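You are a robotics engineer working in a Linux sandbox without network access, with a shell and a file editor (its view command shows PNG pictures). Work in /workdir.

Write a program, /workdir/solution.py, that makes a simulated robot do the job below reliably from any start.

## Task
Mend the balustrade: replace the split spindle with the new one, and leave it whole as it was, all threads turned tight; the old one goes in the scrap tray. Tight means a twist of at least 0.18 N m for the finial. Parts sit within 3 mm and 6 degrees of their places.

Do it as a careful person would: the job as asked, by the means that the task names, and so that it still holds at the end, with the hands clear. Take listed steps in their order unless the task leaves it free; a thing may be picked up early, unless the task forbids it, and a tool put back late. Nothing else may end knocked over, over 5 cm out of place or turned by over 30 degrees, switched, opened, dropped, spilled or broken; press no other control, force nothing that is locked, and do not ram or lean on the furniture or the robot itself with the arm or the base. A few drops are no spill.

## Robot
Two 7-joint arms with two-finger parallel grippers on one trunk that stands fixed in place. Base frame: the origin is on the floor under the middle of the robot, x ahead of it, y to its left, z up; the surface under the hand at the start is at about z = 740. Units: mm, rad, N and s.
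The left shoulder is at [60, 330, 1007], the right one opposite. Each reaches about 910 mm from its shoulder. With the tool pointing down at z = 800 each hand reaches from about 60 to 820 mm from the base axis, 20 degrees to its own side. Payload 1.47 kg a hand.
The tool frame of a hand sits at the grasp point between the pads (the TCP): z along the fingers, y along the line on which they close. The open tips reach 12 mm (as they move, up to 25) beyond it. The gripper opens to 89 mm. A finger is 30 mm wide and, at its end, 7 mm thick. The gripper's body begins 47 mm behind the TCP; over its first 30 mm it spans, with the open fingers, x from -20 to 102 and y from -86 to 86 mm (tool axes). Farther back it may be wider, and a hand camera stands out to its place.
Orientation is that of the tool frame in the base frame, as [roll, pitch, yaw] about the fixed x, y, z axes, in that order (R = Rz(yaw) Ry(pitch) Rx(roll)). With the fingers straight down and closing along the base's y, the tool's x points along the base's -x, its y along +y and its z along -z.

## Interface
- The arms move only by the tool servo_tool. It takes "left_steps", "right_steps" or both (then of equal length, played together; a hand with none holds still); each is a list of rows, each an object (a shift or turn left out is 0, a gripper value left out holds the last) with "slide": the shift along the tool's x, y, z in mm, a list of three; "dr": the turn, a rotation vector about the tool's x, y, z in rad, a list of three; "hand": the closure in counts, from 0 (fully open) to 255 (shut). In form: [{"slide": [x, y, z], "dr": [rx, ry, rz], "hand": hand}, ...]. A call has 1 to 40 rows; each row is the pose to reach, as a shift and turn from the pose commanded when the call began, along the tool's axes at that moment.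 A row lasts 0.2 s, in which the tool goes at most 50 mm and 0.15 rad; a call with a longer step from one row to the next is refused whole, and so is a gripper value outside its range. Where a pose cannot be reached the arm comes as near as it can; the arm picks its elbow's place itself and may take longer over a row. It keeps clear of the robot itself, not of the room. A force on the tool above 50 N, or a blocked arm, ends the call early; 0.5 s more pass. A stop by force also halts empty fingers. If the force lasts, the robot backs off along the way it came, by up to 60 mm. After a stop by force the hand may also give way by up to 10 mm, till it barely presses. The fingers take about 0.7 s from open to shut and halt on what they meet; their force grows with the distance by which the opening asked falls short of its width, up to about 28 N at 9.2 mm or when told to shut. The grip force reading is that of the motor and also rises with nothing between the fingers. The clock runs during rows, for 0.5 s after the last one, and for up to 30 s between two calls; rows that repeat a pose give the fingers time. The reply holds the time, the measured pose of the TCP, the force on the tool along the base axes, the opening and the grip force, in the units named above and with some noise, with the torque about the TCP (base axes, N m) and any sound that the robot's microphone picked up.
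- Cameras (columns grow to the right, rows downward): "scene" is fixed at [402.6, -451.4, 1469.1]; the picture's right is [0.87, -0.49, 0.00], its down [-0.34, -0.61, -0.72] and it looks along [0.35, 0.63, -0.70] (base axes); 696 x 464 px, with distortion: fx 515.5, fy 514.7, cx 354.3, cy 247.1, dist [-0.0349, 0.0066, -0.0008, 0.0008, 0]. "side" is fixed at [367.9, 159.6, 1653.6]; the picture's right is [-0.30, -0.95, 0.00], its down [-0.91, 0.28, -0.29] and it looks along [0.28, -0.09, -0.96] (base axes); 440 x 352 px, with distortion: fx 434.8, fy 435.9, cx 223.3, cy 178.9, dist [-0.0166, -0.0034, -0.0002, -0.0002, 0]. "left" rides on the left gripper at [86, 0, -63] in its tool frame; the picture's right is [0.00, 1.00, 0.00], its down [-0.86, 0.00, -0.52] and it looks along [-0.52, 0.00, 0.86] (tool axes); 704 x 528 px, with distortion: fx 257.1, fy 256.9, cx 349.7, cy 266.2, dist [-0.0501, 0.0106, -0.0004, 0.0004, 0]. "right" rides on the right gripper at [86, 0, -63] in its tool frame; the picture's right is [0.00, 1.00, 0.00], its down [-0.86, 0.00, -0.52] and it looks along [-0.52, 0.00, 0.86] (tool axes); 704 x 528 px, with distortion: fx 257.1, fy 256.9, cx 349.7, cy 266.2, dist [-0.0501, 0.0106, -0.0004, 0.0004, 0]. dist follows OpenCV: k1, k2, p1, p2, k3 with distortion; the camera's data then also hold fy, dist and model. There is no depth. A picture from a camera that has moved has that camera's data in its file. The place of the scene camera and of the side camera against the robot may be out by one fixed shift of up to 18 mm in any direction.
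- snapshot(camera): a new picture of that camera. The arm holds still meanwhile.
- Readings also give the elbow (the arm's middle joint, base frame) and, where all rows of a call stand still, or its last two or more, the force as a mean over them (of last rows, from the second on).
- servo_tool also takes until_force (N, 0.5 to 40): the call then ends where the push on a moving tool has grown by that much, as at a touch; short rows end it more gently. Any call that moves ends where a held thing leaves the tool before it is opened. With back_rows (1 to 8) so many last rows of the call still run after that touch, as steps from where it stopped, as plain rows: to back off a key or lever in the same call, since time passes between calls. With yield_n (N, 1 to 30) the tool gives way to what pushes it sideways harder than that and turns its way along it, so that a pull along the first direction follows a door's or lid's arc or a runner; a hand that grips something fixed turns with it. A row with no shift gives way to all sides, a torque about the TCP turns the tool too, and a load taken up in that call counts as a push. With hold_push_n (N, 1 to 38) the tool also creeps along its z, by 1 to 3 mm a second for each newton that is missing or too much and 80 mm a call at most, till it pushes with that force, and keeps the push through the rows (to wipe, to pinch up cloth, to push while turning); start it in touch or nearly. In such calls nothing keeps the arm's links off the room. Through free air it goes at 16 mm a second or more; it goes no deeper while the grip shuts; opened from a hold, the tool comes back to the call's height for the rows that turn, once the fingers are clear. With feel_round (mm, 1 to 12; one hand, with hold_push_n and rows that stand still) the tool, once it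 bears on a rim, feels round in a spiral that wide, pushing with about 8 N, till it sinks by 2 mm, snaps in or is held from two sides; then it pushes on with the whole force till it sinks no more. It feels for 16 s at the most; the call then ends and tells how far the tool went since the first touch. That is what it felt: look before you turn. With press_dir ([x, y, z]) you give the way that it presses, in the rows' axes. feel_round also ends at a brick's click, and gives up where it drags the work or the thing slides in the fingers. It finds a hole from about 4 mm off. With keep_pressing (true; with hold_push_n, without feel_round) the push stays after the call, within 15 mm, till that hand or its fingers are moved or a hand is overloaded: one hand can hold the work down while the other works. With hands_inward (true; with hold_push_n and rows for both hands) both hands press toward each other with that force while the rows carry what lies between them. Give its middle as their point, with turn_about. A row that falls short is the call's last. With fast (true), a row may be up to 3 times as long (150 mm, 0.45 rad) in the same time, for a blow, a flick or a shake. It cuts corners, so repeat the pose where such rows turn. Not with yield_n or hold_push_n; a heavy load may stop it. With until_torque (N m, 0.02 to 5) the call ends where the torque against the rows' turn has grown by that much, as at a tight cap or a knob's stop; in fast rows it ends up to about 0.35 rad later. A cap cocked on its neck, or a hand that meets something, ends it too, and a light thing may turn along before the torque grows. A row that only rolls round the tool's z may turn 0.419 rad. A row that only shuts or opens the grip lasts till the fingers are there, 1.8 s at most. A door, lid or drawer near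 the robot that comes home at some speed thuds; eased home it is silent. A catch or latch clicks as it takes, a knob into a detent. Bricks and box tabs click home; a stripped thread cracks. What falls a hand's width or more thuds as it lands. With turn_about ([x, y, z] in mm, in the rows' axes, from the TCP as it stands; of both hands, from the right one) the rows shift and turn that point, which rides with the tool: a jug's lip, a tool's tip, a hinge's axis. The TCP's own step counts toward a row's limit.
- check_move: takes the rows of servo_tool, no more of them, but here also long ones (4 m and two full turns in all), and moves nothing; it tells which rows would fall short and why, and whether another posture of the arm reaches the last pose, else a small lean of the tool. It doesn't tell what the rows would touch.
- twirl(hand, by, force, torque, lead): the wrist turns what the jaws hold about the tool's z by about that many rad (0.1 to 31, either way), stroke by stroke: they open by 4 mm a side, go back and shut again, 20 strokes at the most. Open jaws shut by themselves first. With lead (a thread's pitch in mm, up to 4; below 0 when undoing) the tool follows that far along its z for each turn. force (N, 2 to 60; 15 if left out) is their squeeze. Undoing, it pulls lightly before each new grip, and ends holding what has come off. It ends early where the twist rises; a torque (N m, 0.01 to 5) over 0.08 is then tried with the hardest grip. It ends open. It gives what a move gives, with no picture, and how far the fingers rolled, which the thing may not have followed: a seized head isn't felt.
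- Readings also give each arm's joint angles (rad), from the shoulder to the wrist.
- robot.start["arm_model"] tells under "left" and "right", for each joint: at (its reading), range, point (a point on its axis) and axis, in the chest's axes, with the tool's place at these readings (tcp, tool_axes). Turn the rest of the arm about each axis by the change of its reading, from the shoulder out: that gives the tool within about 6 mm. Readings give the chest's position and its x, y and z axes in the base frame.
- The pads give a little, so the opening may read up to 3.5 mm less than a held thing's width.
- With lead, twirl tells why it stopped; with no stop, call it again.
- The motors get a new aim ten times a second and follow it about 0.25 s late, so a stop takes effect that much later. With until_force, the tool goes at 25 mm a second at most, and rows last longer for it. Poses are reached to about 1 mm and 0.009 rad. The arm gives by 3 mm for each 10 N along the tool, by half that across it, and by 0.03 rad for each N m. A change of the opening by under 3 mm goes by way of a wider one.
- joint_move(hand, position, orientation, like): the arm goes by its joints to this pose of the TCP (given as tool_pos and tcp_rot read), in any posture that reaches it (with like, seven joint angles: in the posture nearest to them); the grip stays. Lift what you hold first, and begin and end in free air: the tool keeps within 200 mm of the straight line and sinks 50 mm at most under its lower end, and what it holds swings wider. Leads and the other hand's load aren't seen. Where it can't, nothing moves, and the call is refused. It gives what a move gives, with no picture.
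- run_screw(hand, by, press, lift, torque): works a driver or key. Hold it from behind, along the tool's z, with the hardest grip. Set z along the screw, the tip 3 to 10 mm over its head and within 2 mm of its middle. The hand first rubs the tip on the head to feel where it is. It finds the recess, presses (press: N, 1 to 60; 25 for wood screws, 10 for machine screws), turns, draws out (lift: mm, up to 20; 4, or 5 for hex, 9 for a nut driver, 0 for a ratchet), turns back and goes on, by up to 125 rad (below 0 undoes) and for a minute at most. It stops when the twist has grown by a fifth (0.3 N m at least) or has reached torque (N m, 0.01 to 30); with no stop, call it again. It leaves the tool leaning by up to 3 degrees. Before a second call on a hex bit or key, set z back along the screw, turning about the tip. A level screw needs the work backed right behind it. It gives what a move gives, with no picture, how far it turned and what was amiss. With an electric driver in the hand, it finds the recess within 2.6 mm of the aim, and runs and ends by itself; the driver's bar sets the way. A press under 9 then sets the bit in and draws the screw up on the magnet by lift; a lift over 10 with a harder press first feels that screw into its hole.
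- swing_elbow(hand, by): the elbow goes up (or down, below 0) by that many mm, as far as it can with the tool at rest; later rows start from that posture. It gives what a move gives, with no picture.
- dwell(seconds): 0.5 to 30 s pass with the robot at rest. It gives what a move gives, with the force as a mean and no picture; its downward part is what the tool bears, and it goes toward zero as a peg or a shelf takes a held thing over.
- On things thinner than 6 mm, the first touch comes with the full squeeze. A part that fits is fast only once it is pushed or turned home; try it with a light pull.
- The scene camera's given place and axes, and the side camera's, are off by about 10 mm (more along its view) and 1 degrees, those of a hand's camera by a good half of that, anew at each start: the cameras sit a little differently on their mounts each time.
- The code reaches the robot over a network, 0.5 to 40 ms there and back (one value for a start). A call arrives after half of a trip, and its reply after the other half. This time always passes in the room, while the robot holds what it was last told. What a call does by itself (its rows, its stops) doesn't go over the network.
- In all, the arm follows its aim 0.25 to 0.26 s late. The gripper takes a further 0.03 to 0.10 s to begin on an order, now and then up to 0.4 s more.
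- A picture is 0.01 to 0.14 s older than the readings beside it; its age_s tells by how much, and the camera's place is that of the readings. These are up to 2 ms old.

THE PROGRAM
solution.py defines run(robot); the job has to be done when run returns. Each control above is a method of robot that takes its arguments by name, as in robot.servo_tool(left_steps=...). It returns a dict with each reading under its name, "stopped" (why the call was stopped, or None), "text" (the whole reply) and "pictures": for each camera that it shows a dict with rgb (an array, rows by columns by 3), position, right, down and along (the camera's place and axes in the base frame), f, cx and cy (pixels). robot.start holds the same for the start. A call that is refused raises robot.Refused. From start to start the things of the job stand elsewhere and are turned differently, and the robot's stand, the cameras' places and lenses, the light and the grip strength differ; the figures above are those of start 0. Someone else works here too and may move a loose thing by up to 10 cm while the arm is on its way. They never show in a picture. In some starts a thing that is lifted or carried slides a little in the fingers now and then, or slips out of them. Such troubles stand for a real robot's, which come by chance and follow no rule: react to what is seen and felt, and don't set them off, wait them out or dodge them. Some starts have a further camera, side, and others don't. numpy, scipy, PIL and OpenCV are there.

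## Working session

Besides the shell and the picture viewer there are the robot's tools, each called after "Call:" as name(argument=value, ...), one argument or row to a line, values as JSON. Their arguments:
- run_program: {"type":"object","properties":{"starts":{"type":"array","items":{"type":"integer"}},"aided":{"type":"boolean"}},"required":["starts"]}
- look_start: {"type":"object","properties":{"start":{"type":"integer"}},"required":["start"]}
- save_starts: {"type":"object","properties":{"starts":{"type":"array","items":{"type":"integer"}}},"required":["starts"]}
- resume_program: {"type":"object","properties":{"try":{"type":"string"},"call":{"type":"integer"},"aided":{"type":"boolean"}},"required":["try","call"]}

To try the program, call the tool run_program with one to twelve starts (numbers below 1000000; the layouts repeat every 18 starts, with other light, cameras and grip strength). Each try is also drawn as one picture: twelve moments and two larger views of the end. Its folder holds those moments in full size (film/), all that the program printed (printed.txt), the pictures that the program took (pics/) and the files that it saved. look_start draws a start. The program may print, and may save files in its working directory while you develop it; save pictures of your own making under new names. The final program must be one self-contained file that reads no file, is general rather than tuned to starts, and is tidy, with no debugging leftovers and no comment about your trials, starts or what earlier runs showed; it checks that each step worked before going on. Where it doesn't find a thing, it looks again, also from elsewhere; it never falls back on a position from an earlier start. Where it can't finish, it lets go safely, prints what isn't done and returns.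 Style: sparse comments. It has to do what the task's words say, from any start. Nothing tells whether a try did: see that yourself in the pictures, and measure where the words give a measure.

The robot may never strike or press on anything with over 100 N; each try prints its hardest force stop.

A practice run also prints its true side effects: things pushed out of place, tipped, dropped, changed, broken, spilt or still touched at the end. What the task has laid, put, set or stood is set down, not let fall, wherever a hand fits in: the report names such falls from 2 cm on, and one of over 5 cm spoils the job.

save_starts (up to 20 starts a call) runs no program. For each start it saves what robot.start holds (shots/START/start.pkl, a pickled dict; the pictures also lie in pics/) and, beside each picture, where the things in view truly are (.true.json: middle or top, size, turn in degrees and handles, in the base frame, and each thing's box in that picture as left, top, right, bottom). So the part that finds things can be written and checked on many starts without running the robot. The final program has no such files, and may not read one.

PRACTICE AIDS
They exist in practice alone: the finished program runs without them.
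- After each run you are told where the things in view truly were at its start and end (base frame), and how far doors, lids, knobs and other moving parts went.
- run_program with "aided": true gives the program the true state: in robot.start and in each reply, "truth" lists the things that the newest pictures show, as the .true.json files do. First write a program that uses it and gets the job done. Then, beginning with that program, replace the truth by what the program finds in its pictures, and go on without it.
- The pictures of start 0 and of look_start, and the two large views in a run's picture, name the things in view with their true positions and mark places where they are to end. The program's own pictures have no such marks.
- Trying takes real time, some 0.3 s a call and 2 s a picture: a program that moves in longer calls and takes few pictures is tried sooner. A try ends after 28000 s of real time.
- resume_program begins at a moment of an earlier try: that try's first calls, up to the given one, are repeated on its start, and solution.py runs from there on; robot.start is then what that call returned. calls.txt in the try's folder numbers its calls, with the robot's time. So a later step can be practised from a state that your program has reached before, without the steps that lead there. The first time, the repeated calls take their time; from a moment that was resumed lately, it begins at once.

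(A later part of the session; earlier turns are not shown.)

Call:
run_program(
  starts=[72,73,76,77,81,83,84,87],
  aided=true,
)

```text
start 72: the program ran to its end; ended at 1209 s after 724 calls; force stops 0; side effects: none; picture: runs/021_start72/film.png
truly, at the start (base frame, mm): spindle middle [610.0, 200.0, 805.0], turned -90.0 degrees; spindle middle [610.0, 145.0, 805.0], turned -90.0 degrees; spindle middle [610.0, 90.0, 805.0], turned -90.0 degrees; spindle middle [570.0, -172.0, 793.0], turned -90.0 degrees; spindle middle [610.0, -20.0, 805.0], turned -90.0 degrees; top rail middle [610.0, 90.0, 848.0], turned -90.0 degrees; finial middle [610.0, 255.0, 875.0], turned -90.0 degrees; finial middle [610.0, -75.0, 875.0], turned -90.0 degrees; split spindle middle [610.0, 35.0, 805.0], turned -90.0 degrees; scrap tray top [698.0, 80.0, 744.0], turned 4.0 degrees; scrap tray middle [698.0, 80.0, 751.0], turned 4.0 degrees; copper cup pull middle [630.0, -290.0, 752.0], turned 0.0 degrees
truly, at the end (base frame, mm): spindle middle [610.0, 201.0, 805.0], turned -78.0 degrees; spindle middle [610.0, 145.0, 805.0], turned -102.0 degrees; spindle middle [610.0, 91.0, 805.0], turned -78.0 degrees; spindle middle [610.0, 35.0, 805.0], turned -9.0 degrees; spindle middle [610.0, -20.0, 805.0], turned -57.0 degrees; top rail middle [610.0, 90.0, 848.0], turned -90.0 degrees; finial middle [610.0, 255.0, 875.0], turned -100.0 degrees; split spindle middle [725.0, 74.0, 753.0], turned -4.0 degrees; scrap tray top [698.0, 80.0, 744.0], turned 4.0 degrees; copper cup pull middle [630.0, -290.0, 752.0], turned 0.0 degrees; copper cup pull middle [630.0, -365.0, 752.0], turned 0.0 degrees
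307s the rail left the fingers.
1209s Done

start 73: the program ran to its end; ended at 1067 s after 639 calls; force stops 0; side effects: none; picture: runs/021_start73/film.png
truly, at the start (base frame, mm): spindle middle [660.0, 200.0, 805.0], turned -90.0 degrees; spindle middle [660.0, 145.0, 805.0], turned -90.0 degrees; spindle middle [660.0, 90.0, 805.0], turned -90.0 degrees; spindle middle [620.0, -172.0, 793.0], turned -90.0 degrees; spindle middle [660.0, -20.0, 805.0], turned -90.0 degrees; top rail middle [660.0, 90.0, 848.0], turned -90.0 degrees; finial middle [660.0, 255.0, 875.0], turned -90.0 degrees; finial middle [660.0, -75.0, 875.0], turned -90.0 degrees; split spindle middle [660.0, 35.0, 805.0], turned -90.0 degrees; scrap tray top [828.0, -165.0, 744.0], turned -153.0 degrees
truly, at the end (base frame, mm): spindle middle [660.0, 200.0, 805.0], turned -90.0 degrees; spindle middle [660.0, 145.0, 805.0], turned -90.0 degrees; spindle middle [660.0, 90.0, 805.0], turned -90.0 degrees; spindle middle [660.0, 34.0, 805.0], turned -75.0 degrees; spindle middle [660.0, -20.0, 805.0], turned -90.0 degrees; top rail middle [660.0, 89.0, 848.0], turned -90.0 degrees; finial middle [660.0, 255.0, 875.0], turned 153.0 degrees; finial middle [660.0, -75.0, 875.0], turned -43.0 degrees; split spindle middle [828.0, -167.0, 753.0], turned -124.0 degrees; scrap tray top [827.0, -166.0, 744.0], turned -153.0 degrees; copper cup pull middle [680.0, -290.0, 752.0], turned 0.0 degrees; copper cup pull middle [680.0, -365.0, 752.0], turned 0.0 degrees
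1067s Done

start 76: the program ran to its end; ended at 801 s after 484 calls; force stops 0; side effects: none; picture: runs/021_start76/film.png
truly, at the start (base frame, mm): spindle middle [610.0, 250.0, 805.0], turned -90.0 degrees; spindle middle [610.0, 195.0, 805.0], turned -90.0 degrees; spindle middle [610.0, 140.0, 805.0], turned -90.0 degrees; spindle middle [570.0, -122.0, 793.0], turned -90.0 degrees; spindle middle [610.0, 30.0, 805.0], turned -90.0 degrees; top rail middle [610.0, 140.0, 848.0], turned -90.0 degrees; finial middle [610.0, 305.0, 875.0], turned -90.0 degrees; finial middle [610.0, -25.0, 875.0], turned -90.0 degrees; split spindle middle [610.0, 85.0, 805.0], turned -90.0 degrees; scrap tray top [733.0, -138.0, 744.0], turned -91.0 degrees
truly, at the end (base frame, mm): spindle middle [610.0, 250.0, 805.0], turned -90.0 degrees; spindle middle [610.0, 195.0, 805.0], turned -90.0 degrees; spindle middle [610.0, 140.0, 805.0], turned -90.0 degrees; spindle middle [610.0, 85.0, 805.0], turned -90.0 degrees; spindle middle [610.0, 30.0, 805.0], turned -90.0 degrees; top rail middle [610.0, 140.0, 848.0], turned -90.0 degrees; finial middle [610.0, 305.0, 875.0], turned -100.0 degrees; finial middle [610.0, -25.0, 875.0], turned -76.0 degrees; split spindle middle [730.0, -135.0, 753.0], turned 117.0 degrees; scrap tray top [733.0, -138.0, 744.0], turned -91.0 degrees; copper cup pull middle [630.0, -240.0, 752.0], turned 0.0 degrees; copper cup pull middle [630.0, -315.0, 752.0], turned 0.0 degrees
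801s Done

start 77: the program ran to its end; ended at 1516 s after 944 calls; force stops 0; side effects: gal spindle1 on the floor; picture: runs/021_start77/film.png
truly, at the start (base frame, mm): spindle middle [610.0, 200.0, 805.0], turned -90.0 degrees; spindle middle [610.0, 145.0, 805.0], turned -90.0 degrees; spindle middle [610.0, 90.0, 805.0], turned -90.0 degrees; spindle middle [570.0, -172.0, 793.0], turned -90.0 degrees; spindle middle [610.0, -20.0, 805.0], turned -90.0 degrees; top rail middle [610.0, 90.0, 848.0], turned -90.0 degrees; finial middle [610.0, 255.0, 875.0], turned -90.0 degrees; finial middle [610.0, -75.0, 875.0], turned -90.0 degrees; split spindle middle [610.0, 35.0, 805.0], turned -90.0 degrees; scrap tray top [676.0, -176.0, 744.0], turned -89.0 degrees
truly, at the end (base frame, mm): spindle middle [350.0, 109.0, 749.0], turned -47.0 degrees; spindle middle [92.0, 276.0, 9.0], turned 154.0 degrees; spindle middle [610.0, 35.0, 805.0], turned -64.0 degrees; spindle middle [570.0, -172.0, 793.0], turned -90.0 degrees; spindle middle [610.0, -20.0, 805.0], turned -90.0 degrees; top rail middle [509.0, 62.0, 773.0], turned -156.0 degrees; finial middle [469.0, 230.0, 760.0], turned -78.0 degrees; finial middle [469.0, -49.0, 760.0], turned -61.0 degrees; split spindle middle [677.0, -170.0, 753.0], turned 62.0 degrees; scrap tray top [676.0, -176.0, 744.0], turned -89.0 degrees; copper cup pull middle [630.0, -290.0, 752.0], turned 0.0 degrees; copper cup pull middle [630.0, -365.0, 752.0], turned 0.0 degrees; scrap tray middle [676.0, -176.0, 751.0], turned -89.0 degrees
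288s the rail left the fingers.
467s the spindle was not found.
909s the right hand did not get to its place.
978s the right hand did not get to its place.
1516s Stopped: the spindle could not be handled. Not done: five sound spindles in place; rail on; both finials on and tightened.

start 81: the program ran to its end; ended at 853 s after 517 calls; force stops 0; side effects: none; picture: runs/021_start81/film.png
truly, at the start (base frame, mm): spindle middle [610.0, 200.0, 805.0], turned -90.0 degrees; spindle middle [610.0, 145.0, 805.0], turned -90.0 degrees; spindle middle [610.0, 90.0, 805.0], turned -90.0 degrees; spindle middle [570.0, -172.0, 793.0], turned -90.0 degrees; spindle middle [610.0, -20.0, 805.0], turned -90.0 degrees; top rail middle [610.0, 90.0, 848.0], turned -90.0 degrees; finial middle [610.0, 255.0, 875.0], turned -90.0 degrees; finial middle [610.0, -75.0, 875.0], turned -90.0 degrees; split spindle middle [610.0, 35.0, 805.0], turned -90.0 degrees; scrap tray top [420.0, -14.0, 744.0], turned 29.0 degrees; scrap tray middle [420.0, -14.0, 751.0], turned 29.0 degrees; copper cup pull middle [630.0, -290.0, 752.0], turned 0.0 degrees; copper cup pull middle [630.0, -365.0, 752.0], turned 0.0 degrees
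truly, at the end (base frame, mm): spindle middle [610.0, 200.0, 805.0], turned -90.0 degrees; spindle middle [610.0, 145.0, 805.0], turned -90.0 degrees; spindle middle [610.0, 90.0, 805.0], turned -90.0 degrees; spindle middle [610.0, 35.0, 805.0], turned -90.0 degrees; spindle middle [610.0, -20.0, 805.0], turned -90.0 degrees; top rail middle [611.0, 89.0, 848.0], turned -90.0 degrees; finial middle [610.0, 255.0, 875.0], turned -98.0 degrees; finial middle [610.0, -75.0, 875.0], turned -101.0 degrees; split spindle middle [414.0, -16.0, 753.0], turned -151.0 degrees; scrap tray top [419.0, -15.0, 744.0], turned 28.0 degrees; copper cup pull middle [630.0, -290.0, 752.0], turned 0.0 degrees; scrap tray middle [419.0, -15.0, 751.0], turned 28.0 degrees; copper cup pull middle [630.0, -365.0, 752.0], turned 0.0 degrees
853s Done

start 83: the program ran to its end; ended at 765 s after 399 calls; force stops 0; side effects: none; picture: runs/021_start83/film.png
truly, at the start (base frame, mm): spindle middle [610.0, 200.0, 805.0], turned -90.0 degrees; spindle middle [610.0, 145.0, 805.0], turned -90.0 degrees; spindle middle [610.0, 90.0, 805.0], turned -90.0 degrees; spindle middle [570.0, -172.0, 793.0], turned -90.0 degrees; spindle middle [610.0, -20.0, 805.0], turned -90.0 degrees; top rail middle [610.0, 90.0, 848.0], turned -90.0 degrees; finial middle [610.0, 255.0, 875.0], turned -90.0 degrees; finial middle [610.0, -75.0, 875.0], turned -90.0 degrees; split spindle middle [610.0, 35.0, 805.0], turned -90.0 degrees; scrap tray top [479.0, 50.0, 744.0], turned -135.0 degrees; scrap tray middle [479.0, 50.0, 751.0], turned -135.0 degrees
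truly, at the end (base frame, mm): spindle middle [610.0, 200.0, 805.0], turned -90.0 degrees; spindle middle [610.0, 145.0, 805.0], turned -90.0 degrees; spindle middle [610.0, 90.0, 805.0], turned -90.0 degrees; spindle middle [570.0, -172.0, 793.0], turned -90.0 degrees; spindle middle [610.0, -20.0, 805.0], turned -90.0 degrees; top rail middle [320.0, 89.0, 746.0], turned -90.0 degrees; finial middle [470.0, 230.0, 760.0], turned -78.0 degrees; finial middle [449.0, -110.0, 760.0], turned -67.0 degrees; split spindle middle [565.0, 25.0, 749.0], turned -7.0 degrees; scrap tray top [479.0, 50.0, 744.0], turned -135.0 degrees; scrap tray middle [479.0, 50.0, 751.0], turned -135.0 degrees; copper cup pull middle [630.0, -290.0, 752.0], turned 0.0 degrees; copper cup pull middle [630.0, -365.0, 752.0], turned 0.0 degrees
765s Stopped: the split spindle could not be handled. Not done: split spindle in the tray; five sound spindles in place; rail on; both finials on and tightened.

start 84: the program ran to its end; ended at 770 s after 470 calls; force stops 0; side effects: none; picture: runs/021_start84/film.png
truly, at the start (base frame, mm): spindle middle [610.0, 200.0, 805.0], turned -90.0 degrees; spindle middle [610.0, 145.0, 805.0], turned -90.0 degrees; spindle middle [610.0, 90.0, 805.0], turned -90.0 degrees; spindle middle [570.0, -172.0, 793.0], turned -90.0 degrees; spindle middle [610.0, -20.0, 805.0], turned -90.0 degrees; top rail middle [610.0, 90.0, 848.0], turned -90.0 degrees; finial middle [610.0, 255.0, 875.0], turned -90.0 degrees; finial middle [610.0, -75.0, 875.0], turned -90.0 degrees; split spindle middle [610.0, 35.0, 805.0], turned -90.0 degrees; scrap tray top [763.0, -85.0, 744.0], turned -91.0 degrees; leaflet middle [809.0,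 204.0, 873.0], turned -86.0 degrees
truly, at the end (base frame, mm): spindle middle [610.0, 200.0, 805.0], turned -90.0 degrees; spindle middle [610.0, 145.0, 805.0], turned -90.0 degrees; spindle middle [610.0, 90.0, 805.0], turned -90.0 degrees; spindle middle [610.0, 35.0, 805.0], turned -91.0 degrees; spindle middle [610.0, -20.0, 805.0], turned -90.0 degrees; top rail middle [610.0, 89.0, 848.0], turned -90.0 degrees; finial middle [610.0, 255.0, 875.0], turned -95.0 degrees; finial middle [610.0, -75.0, 875.0], turned -87.0 degrees; split spindle middle [761.0, -86.0, 753.0], turned 118.0 degrees; scrap tray top [763.0, -85.0, 744.0], turned -91.0 degrees; copper cup pull middle [630.0, -290.0, 752.0], turned 0.0 degrees; copper cup pull middle [630.0, -365.0, 752.0], turned 0.0 degrees
770s Done

start 87: the program ran to its end; ended at 1277 s after 721 calls; force stops 0; side effects: none; picture: runs/021_start87/film.png
truly, at the start (base frame, mm): spindle middle [610.0, 200.0, 805.0], turned -90.0 degrees; spindle middle [610.0, 145.0, 805.0], turned -90.0 degrees; spindle middle [610.0, 90.0, 805.0], turned -90.0 degrees; spindle middle [570.0, -172.0, 793.0], turned -90.0 degrees; spindle middle [610.0, -20.0, 805.0], turned -90.0 degrees; top rail middle [610.0, 90.0, 848.0], turned -90.0 degrees; finial middle [610.0, 255.0, 875.0], turned -90.0 degrees; finial middle [610.0, -75.0, 875.0], turned -90.0 degrees; split spindle middle [610.0, 35.0, 805.0], turned -90.0 degrees; scrap tray top [686.0, -148.0, 744.0], turned -59.0 degrees; leaflet middle [808.0, 170.0, 873.0], turned -105.0 degrees
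truly, at the end (base frame, mm): spindle middle [610.0, 200.0, 805.0], turned -90.0 degrees; spindle middle [610.0, 145.0, 805.0], turned -90.0 degrees; spindle middle [610.0, 90.0, 805.0], turned -90.0 degrees; spindle middle [609.0, 36.0, 805.0], turned 36.0 degrees; spindle middle [610.0, -20.0, 805.0], turned -90.0 degrees; top rail middle [610.0, 90.0, 848.0], turned -90.0 degrees; finial middle [610.0, 255.0, 875.0], turned -96.0 degrees; finial middle [610.0, -75.0, 875.0], turned -180.0 degrees; split spindle middle [686.0, -146.0, 753.0], turned 135.0 degrees; scrap tray top [686.0, -148.0, 744.0], turned -59.0 degrees; copper cup pull middle [630.0, -290.0, 752.0], turned 0.0 degrees; copper cup pull middle [630.0, -365.0, 752.0], turned 0.0 degrees; scrap tray middle [686.0, -148.0, 751.0], turned -59.0 degrees
700s the new spindle left the fingers.
1277s Done
```

```bash
cd /workdir; ls; ls dev; wc -l src/*.py
```

```text
dev
pics
runs
shots
solution.py
src
start0
v
60_v1.txt
70_v1.txt
base.py
data.py
dims.py
drops.sh
e1.py
e2.py
e3.py
e4.py
e5.py
e6.py
e7.py
ed.py
ev.sh
harness.py
instr.py
keep
leaflet.txt
lg.sh
lib.py
m1.py
m2.py
m3.py
mk.sh
mont.py
pic.py
s1.py
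s2.py
t1.py
t2.py
t3.py
t4.py
t5.py
t6.py
t7.py
tq.py
   95 src/00_head.py
   78 src/10_shapes.py
  249 src/20_vision.py
  166 src/30_finding.py
  189 src/40_arm.py
  133 src/50_planning.py
  290 src/60_bench.py
  412 src/70_job.py
 1612 total
```

```bash
cd /workdir; cat src/00_head.py src/10_shapes.py src/20_vision.py
```

```text
"""Mend the balustrade: finials and rail off, split spindle out, new one in, rail and finials back."""
import contextlib
import copy
import itertools
import math
from collections import namedtuple

import cv2
import numpy as np
from scipy.ndimage import gaussian_filter1d, label, uniform_filter1d
from scipy.spatial.transform import Rotation

X, Y, Z = np.eye(3)
DOWN = np.diag([-1.0, 1.0, -1.0])


class Trouble(Exception):
    """A step failed, but may be tried again after a new look."""


class Lost(Trouble):
    """The fingers are empty where they should hold a part."""


class Stuck(Exception):
    """The job cannot go on."""


# ---------------------------------------------------------------- geometry

def norm(v):
    return float(np.linalg.norm(v))


def unit(v):
    return np.asarray(v, float) / max(norm(v), 1e-9)


def turn(vector):
    return cv2.Rodrigues(np.asarray(vector, float))[0]


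def rotvec(matrix):
    return Rotation.from_matrix(matrix).as_rotvec()


def wrap(angle, period=2 * math.pi):
    return (angle + period / 2) % period - period / 2


def heading(v):
    return math.atan2(v[1], v[0])


def swing(a, b):
    """The shortest turn that takes direction a to b."""
    axis = np.cross(a, b)
    return turn(unit(axis) * math.atan2(norm(axis), a @ b))


def tool_axes(yaw, lean=0.0):
    """Fingers down with the camera facing `yaw`; a positive lean lowers the camera."""
    return turn(Z * yaw) @ turn(-Y * lean) @ DOWN


def at_height(p, z):
    return np.array([p[0], p[1], z], float)


class Pose:
    def __init__(self, p=(0, 0, 0), R=None):
        self.p = np.array(p, float)
        self.R = np.eye(3) if R is None else np.array(R, float)

    def __call__(self, points):
        return np.asarray(points, float) @ self.R.T + self.p

    def __matmul__(self, other):
        return Pose(self(other.p), self.R @ other.R)

    @property
    def inv(self):
        return Pose(-self.R.T @ self.p, self.R.T)

    def shifted(self, d):
        return Pose(self.p + d, self.R)

    def nudged(self, d):
        """Shifted by d[:3] and turned by d[3:] about its own origin, along the parent's axes."""
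        return Pose(self.p + d[:3], turn(d[3:]) @ self.R)

    def toward(self, other, share):
        return self.nudged(share * np.r_[other.p - self.p, rotvec(other.R @ self.R.T)])


# ---------------------------------------------------------------- shapes of the parts (mm)

def ring(radius, z, n=24):
    a = np.arange(n) * 2 * math.pi / n
    return np.c_[radius * np.cos(a), radius * np.sin(a), np.full(n, float(z))]


def lathe(profile):
    return [np.vstack([ring(r0, z0), ring(r1, z1)]) for (z0, r0), (z1, r1) in zip(profile, profile[1:])]


def slab(length, width, low, high, corner=0.0, cuts=1):
    """A box along x with rounded upright edges, cut into short convex pieces."""
    pieces = []
    ends = np.linspace(-length / 2 + corner, length / 2 - corner, cuts + 1)
    for pair in zip(ends, ends[1:]):
        pieces.append(np.vstack([ring(corner, z, 12 if corner else 1) + (x, side * (width / 2 - corner), 0)
                                 for x in pair for side in (-1, 1) for z in (low, high)]))
    return pieces


def moved(pieces, shift):
    return [piece + shift for piece in pieces]


class Shape:
    """Convex pieces whose outline is sought in the pictures.

    `spine` holds points well inside, `rests` the ways it can rest on a table,
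    and `holes` the rims of its holes as (x, z, radius).
    """

    def __init__(self, pieces, colour="wood", spine=(), rests=(), holes=()):
        self.pieces, self.colour, self.rests, self.holes = pieces, colour, rests, holes
        self.spine = np.array(spine, float)
        self.corners = np.vstack(pieces)
        self.width = float(np.ptp(self.corners[:, 1]))
        self.length = float(np.ptp(self.corners, axis=0).max())


def lying(height, rise=0.0):
    return Pose(Z * height, turn(Y * (math.pi / 2 - rise)))


TABLE_ABOUT = 740.0
POST_X = (-165, 165)
HOLE_X = (-110, -55, 0, 55, 110)
SPINDLE_Z, RAIL_Z, FINIAL_Z, SPARE_Z = 65.0, 108.5, 135.0, 53.0
THREAD_PITCH, THREAD_LENGTH = 1.0, 6.0
TRAY_FLOOR = 4.0

SPINDLE_HALF = [(0, 8.8), (9, 8.1), (17, 5.4), (21, 7.3), (25, 5.6), (28, 8.8), (37, 8.8), (37, 4.7),
                (42.3, 4.7), (46, 2.3)]
SPINDLE_PIECES = lathe([(-z, r) for z, r in SPINDLE_HALF[:0:-1]] + SPINDLE_HALF)
SPINDLE = Shape(SPINDLE_PIECES, "wood", np.outer([-34, -22, -10, 0, 10, 22, 34], Z), [lying(9), Pose(SPARE_Z * Z)])
SPLIT = Shape(SPINDLE_PIECES, "ashen", SPINDLE.spine, [lying(9)])
FINIAL = Shape(lathe([(-20, 10.7), (-15.8, 10.7), (-13.3, 7.4), (-9, 11.8), (-4, 13.3), (2, 13.5), (8, 12.4),
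                      (12, 9.8), (15.6, 5), (20, 3.9), (21, 0.5)]),
               spine=[-16 * Z, -7 * Z, 7 * Z, 15 * Z, 7 * X, -7 * X, 7 * Y, -7 * Y],
               rests=[Pose(20 * Z), lying(13.7, 0.15)])
RAIL = Shape(slab(370, 28, -6.5, 6.5, 9.7, 12), spine=np.outer(np.linspace(-178, 178, 14), X),
             rests=[Pose(6.5 * Z), Pose(14 * Z, turn(X * math.pi / 2))],
             holes=[(x, z, 5.7 if x in HOLE_X else 4.0) for x in POST_X + HOLE_X for z in (-6.5, 6.5)])
TRAY = Shape([np.vstack(slab(130, 90, 19, 22, 12) + slab(122, 82, 0, 1, 8))], "red",
             [(x, y, 8) for x in (-50, -17, 17, 50) for y in (-30, 0, 30)], [Pose()])
TRAY_WALLS = Shape(slab(130, 90, 0, TRAY_FLOOR) + [piece for side in (-1, 1) for piece in
                   moved(slab(130, 3, 0, 22), side * 43.5 * Y) + moved(slab(3, 90, 0, 22), side * 63.5 * X)])
POST = lathe([(28, 12.8), (40, 12.8), (44, 7.8), (56, 11.7), (80, 7.8), (86, 11.8), (90, 8.7), (93, 11.8),
              (102, 11.8)])
FRAME = Shape(slab(379, 43.5, 8, 28, 2, 6) + [piece for x in POST_X for piece in
                                              moved(POST + lathe([(102, 3), (126, 3)]), x * X)])
BALUSTRADE = Shape(FRAME.pieces + moved(RAIL.pieces, RAIL_Z * Z)
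                   + [piece for x in POST_X for piece in moved(FINIAL.pieces, (x, 0, FINIAL_Z))]
                   + [piece for x in HOLE_X for piece in moved(SPINDLE_PIECES, (x, 0, SPINDLE_Z))],
                   spine=[(x, 0, z) for x in np.linspace(-175, 175, 15) for z in (18, RAIL_Z)]
                   + [(x, 0, z) for x in POST_X for z in (45, 60, 75, 90, FINIAL_Z - 5, FINIAL_Z + 8)], rests=[Pose()])


# ---------------------------------------------------------------- pictures

def ramp(x, low, high):
    return np.clip((x - low) / (high - low), 0, 1)


def sample(image, uv):
    uv = np.asarray(uv, np.float32)
    return cv2.remap(image, uv[..., 0], uv[..., 1], cv2.INTER_LINEAR, borderMode=cv2.BORDER_REPLICATE)


def tip_reach(opening):
    """How far the finger tips stand beyond the TCP."""
    return math.sqrt(55.0 ** 2 - (opening / 2 - 8.9) ** 2) - 30.0


def hand_boxes(opening):
    """The gripper as (low corner, high corner) boxes in the tool frame; the first two are the pads."""
    tip, half = tip_reach(opening), opening / 2
    fingers = [((-15, half, tip - 38), (15, half + 8, tip)),
               ((-15, half + 2, tip - 60), (15, half + 18, tip - 30)),
               ((-18, min(half + 2, 30), -100), (18, half + 30, tip - 52)),
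               ((-18, half + 20, -100), (18, 66 + 0.47 * half, tip - 64))]
    boxes = []
    for low, high in fingers:
        boxes += [(low, high), ((low[0], -high[1], low[2]), (high[0], -low[1], high[2]))]
    return boxes + [((-22, -46, -77), (30, 46, -47)), ((-40, -50, -150), (40, 50, -77)),
                    ((-68, -24, -150), (-30, 24, -85)), ((66, -18, -85), (104, 18, -45)),
                    ((30, -8, -125), (80, 8, -70)), ((-48, -48, -210), (48, 48, -150)),
                    ((-85, -85, -330), (85, 85, -210))]


class Camera:
    """A hand camera: where it really sits on the tool, and what grey looks like to it."""

    def __init__(self, mount):
        self.given = self.mount = mount
        self.greys = []


class View:
    """One picture, with maps of how well each pixel matches each material."""

    def __init__(self, picture, camera, tool, opening):
        self.camera, self.tool, self.opening = camera, tool, opening
        self.focal = np.array([picture["f"], picture.get("fy", picture["f"])], float)
        self.centre = np.array([picture["cx"], picture["cy"]], float)
        self.dist = np.array(picture.get("dist", np.zeros(5)), float)
        rgb = np.asarray(picture["rgb"], np.float32)
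        self.size = rgb.shape[:2]
        self.rgb = rgb / self.table_grey(cv2.GaussianBlur(rgb, (0, 0), 2.0))
        red, green, blue = cv2.split(cv2.GaussianBlur(self.rgb, (0, 0), 0.8))
        warmth = (red - blue) / (red + 0.08)
        hue = (green - blue) / np.maximum(red - blue, 0.02)
        strong = ramp(warmth, 0.2, 0.38)
        ashen = ramp(warmth, 0.05, 0.11) * ramp(warmth, 0.46, 0.36) * ramp(hue, 0.15, 0.25) * ramp(green, 0.08, 0.18)
        self.maps = {
            "wood": strong * ramp(hue, 0.1, 0.18) * ramp(hue, 0.52, 0.44),
            "red": ramp(warmth, 0.15, 0.3) * ramp(hue, 0.18, 0.11),
            "ashen": cv2.morphologyEx(ashen, cv2.MORPH_OPEN, np.ones((3, 3), np.uint8)),
            "table": ramp(np.abs(warmth), 0.09, 0.05) * ramp(green, 0.3, 0.45)}
        self.covered = np.zeros(self.size, np.uint8)
        self.gripper_for = self.gripper = None

    def table_grey(self, soft):
        gx, gy = np.meshgrid(np.arange(180, 900, 12), np.arange(-450, 450, 12))
        uv, seen = self.project(np.c_[gx.ravel(), gy.ravel(), np.full(gx.size, TABLE_ABOUT)])
        colours = sample(soft, uv[None, seen])[0] if seen.sum() > 50 else soft[::8, ::8].reshape(-1, 3)
        top = colours.max(1)
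        plain = colours[(top > 0.5 * np.percentile(top, 80)) & (top - colours.min(1) < 0.3 * top)]
        return np.maximum(np.median(plain if len(plain) else colours, axis=0), 1).astype(np.float32)

    @property
    def pose(self):
        return self.tool @ self.camera.mount

    def pixels(self, local):
        xy = np.clip(local[..., :2] / np.maximum(local[..., 2:], 1.0), -4, 4)
        x, y = xy[..., 0], xy[..., 1]
        k1, k2, p1, p2, k3 = self.dist
        r2 = np.minimum(x * x + y * y, 5.0)
        gain = 1 + r2 * (k1 + r2 * (k2 + r2 * k3))
        bent = np.stack([x * gain + 2 * p1 * x * y + p2 * (r2 + 2 * x * x),
                         y * gain + p1 * (r2 + 2 * y * y) + 2 * p2 * x * y], -1)
        return bent * self.focal + self.centre

    def within(self, uv, margin=0):
        return ((uv >= margin) & (uv <= np.array(self.size[::-1]) - 1 - margin)).all(-1)

    def project(self, points):
        local = self.pose.inv(points)
        uv = self.pixels(local)
        return uv, (local[..., 2] > 10) & self.within(uv)

    def outlines(self, pieces, pose):
        """For each piece, the corners that bound it in the picture, in order."""
        local = self.pose.inv @ pose
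        for piece in pieces:
            q = local(piece)
            if q[:, 2].min() > 8:
                hull = cv2.convexHull((q[:, :2] / q[:, 2:]).astype(np.float32), returnPoints=False).ravel()
                yield piece[hull], self.pixels(q[hull])

    def paint(self, outlines):
        mask = np.zeros(self.size, np.uint8)
        for _, uv in outlines:
            cv2.fillConvexPoly(mask, np.round(uv * 16).astype(np.int32), 1, shift=4)
        return mask

    def silhouette(self, shape, pose, grow=0):
        mask = self.paint(self.outlines(shape.pieces, pose))
        return cv2.dilate(mask, np.ones((2 * grow + 1,) * 2, np.uint8))

    @property
    def hidden(self):
        """The pixels that the camera's own gripper or other known things cover."""
        if self.gripper_for is not self.camera.mount:
            boxes = [np.array(np.meshgrid(*zip(*box))).reshape(3, -1).T for box in hand_boxes(self.opening)[:9]]
            boxes = [np.maximum(box, (-99, -99, -65)) for box in boxes]
            grow = 25 if self.camera.mount is self.camera.given else 2
            self.gripper_for, self.gripper = self.camera.mount, self.silhouette(Shape(boxes), self.tool, grow)
        return self.gripper | self.covered

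    def cover(self, things):
        self.covered = np.zeros(self.size, np.uint8)
        for shape, pose in things:
            self.covered |= self.silhouette(shape, pose, 3)

    def read(self, image, points):
        """The image's values where the points appear, and which of them are in plain view."""
        uv, seen = self.project(points)
        column, row = np.moveaxis(np.where(seen[..., None], np.round(uv), 0).astype(int), -1, 0)
        return image[row, column], seen & (self.hidden[row, column] == 0)

    def contour(self, shape, pose):
        """Points of the shape on its outline, with their pixels and outward normals."""
        outlines = list(self.outlines(shape.pieces, pose))
        if not outlines:
            return np.zeros((0, 3)), np.zeros((0, 2)), np.zeros((0, 2))
        a, ua = (np.vstack(part) for part in zip(*outlines))
        b, ub = (np.vstack([np.roll(v, -1, 0) for v in part]) for part in zip(*outlines))
        length = np.linalg.norm(ub - ua, axis=1) + 1e-9
        ends = np.cumsum(length)
        along = np.arange(0.7, ends[-1], 2.5)
        i = np.searchsorted(ends, along)
        points = b[i] + (a - b)[i] * ((ends[i] - along) / length[i])[:, None]
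        normal = ((ub - ua) / length[:, None])[i, ::-1] * (1, -1)
        uv, _ = self.project(pose(points))
        keep = self.within(uv, 4)
        points, uv, normal = points[keep], uv[keep], normal[keep]
        column, row = np.round(uv + 2 * normal).astype(int).T
        keep = self.paint(outlines)[row, column] == 0
        return points[keep], uv[keep], normal[keep]

    def rims(self, shape, pose):
        """The same for the rims of the holes that face the camera; normals point into the hole."""
        eye = pose.inv(self.pose.p)
        points = np.array([ring(r, z, 20) + x * X for x, z, r in shape.holes
                           if (eye[2] - z) * np.sign(z) > 0.3 * norm(eye - x * X)]).reshape(-1, 20, 3)
        uv, seen = self.project(pose(points))
        normal = (np.roll(uv, 1, 1) - np.roll(uv, -1, 1))[..., ::-1] * (1, -1)
        normal *= np.sign((normal * (np.roll(uv, 10, 1) - uv)).sum(-1, keepdims=True))
        normal /= np.linalg.norm(normal, axis=-1, keepdims=True) + 1e-9
        keep = seen & self.within(uv, 4)
        return points[keep], uv[keep], normal[keep]

    def edges(self, shape, pose, reach):
        """Match the outline to edges within `reach` pixels: points, pixels found, normals, weights."""
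        outer, inner = self.contour(shape, pose), self.rims(shape, pose)
        points, uv, normal = (np.vstack(pair) for pair in zip(outer, inner))
        column, row = np.round(uv - 2 * normal).astype(int).T
        keep = self.hidden[row, column] == 0
        is_rim = (np.arange(len(uv)) >= len(outer[0]))[keep]
        points, uv, normal = points[keep], uv[keep], normal[keep]
        if not len(uv):
            return points, uv, normal, np.zeros(0)
        s = np.arange(-reach - 4, reach + 4.1, 0.5)
        lines = uv[:, None] + s[:, None] * normal[:, None]
        rgb = sample(self.rgb, lines)
        slope = gaussian_filter1d(rgb, 1.3, axis=1, order=1)
        member = uniform_filter1d(sample(self.maps[shape.colour], lines), 5, axis=1)
        red = uniform_filter1d(rgb[..., 0], 5, axis=1)
        step = np.clip(np.roll(member, 4, 1) - np.roll(member, -4, 1), 0, 1)
        darker = ramp(np.roll(red, -4, 1) / (np.roll(red, 4, 1) + 0.02), 0.85, 0.55) * np.roll(member, 4, 1)
        step[is_rim] = np.maximum(step, darker)[is_rim]
        sharp = np.linalg.norm(slope, axis=2)
        score = step * np.sqrt(sharp) * np.exp(-0.5 * (s / reach) ** 2) * (np.abs(s) <= reach)
        k = np.arange(len(uv))
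        best = np.clip(score.argmax(1), 4, len(s) - 5)
        weight = ramp(step[k, best], 0.3, 0.6) * (score[k, best] > 0)
        best += sharp[k[:, None], best[:, None] + np.arange(-2, 3)].argmax(1) - 2
        before, peak, after = sharp[k, best - 1], sharp[k, best], sharp[k, best + 1]
        fine = np.clip(0.5 * (after - before) / np.maximum(2 * peak - before - after, 1e-6), -0.5, 0.5)
        return points, uv + (s[best] + 0.5 * fine)[:, None] * normal, normal, weight


def solve(misses, weight, prior, scale):
    """A few robust Gauss-Newton steps; `prior` is the offset from the first guess, in its sigmas."""
    x = np.zeros(len(prior))
    base = misses(x)
    jacobian = np.array([(misses(step) - base) / 1e-3 for step in 1e-3 * np.eye(len(x))]).T
    for _ in range(8):
        w = weight / (1 + ((base + jacobian @ x) / scale) ** 2) ** 2 / (2 * scale) ** 2
        x = -np.linalg.solve(jacobian.T * w @ jacobian + np.eye(len(x)), jacobian.T @ (w * base) + prior)
    return x


def fit(views, shape, pose, freedom, reaches=(12, 8, 5, 3, 2, 2), calibrate=False):
    """Fit a shape's pose to the pictures, and with `calibrate` the cameras' mounts too.

    Each row of `freedom` is a shift and turn by which the guess may well be out.
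    Returns the pose and the share of the outline that lies on an edge.
    """
    freedom = np.asarray(freedom, float)
    cameras = list({id(v.camera): v.camera for v in views}.values()) if calibrate else []
    slack = np.array([8, 8, 8, 0.015, 0.015, 0.015])
    n = len(freedom)
    total = np.zeros(n)
    share = 0.0
    for reach in reaches:
        found = [view.edges(shape, pose, reach) for view in views]
        weight = np.concatenate([f[3] for f in found])
        if weight.sum() < 8:
            return pose, 0.0

        def mounts(x):
            return {id(c): c.mount.nudged(d * slack) for c, d in zip(cameras, x[n:].reshape(-1, 6))}

        def misses(x):
            placed, mount = pose.nudged(x[:n] @ freedom), mounts(x)
            local = [(v.tool @ mount.get(id(v.camera), v.camera.mount)).inv @ placed for v in views]
            return np.concatenate([((v.pixels(t(points)) - uv) * normal).sum(1)
                                   for v, t, (points, uv, normal, _) in zip(views, local, found)])

        offsets = [np.r_[c.mount.p - c.given.p, rotvec(c.mount.R @ c.given.R.T)] / slack for c in cameras]
        x = solve(misses, weight, np.concatenate([total] + offsets), 0.6 * reach)
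        share = float(np.mean((weight > 0.3) & (np.abs(misses(x)) < 1.5)))
        for camera, mount in zip(cameras, mounts(x).values()):
            camera.mount = mount
        pose = pose.nudged(x[:n] @ freedom)
        total += x[:n]
    return pose, share


def free(shift=(0, 0, 0), turns=(0, 0, 0)):
    sigma = np.r_[shift, turns].astype(float)
    return np.diag(sigma)[sigma > 0]
```

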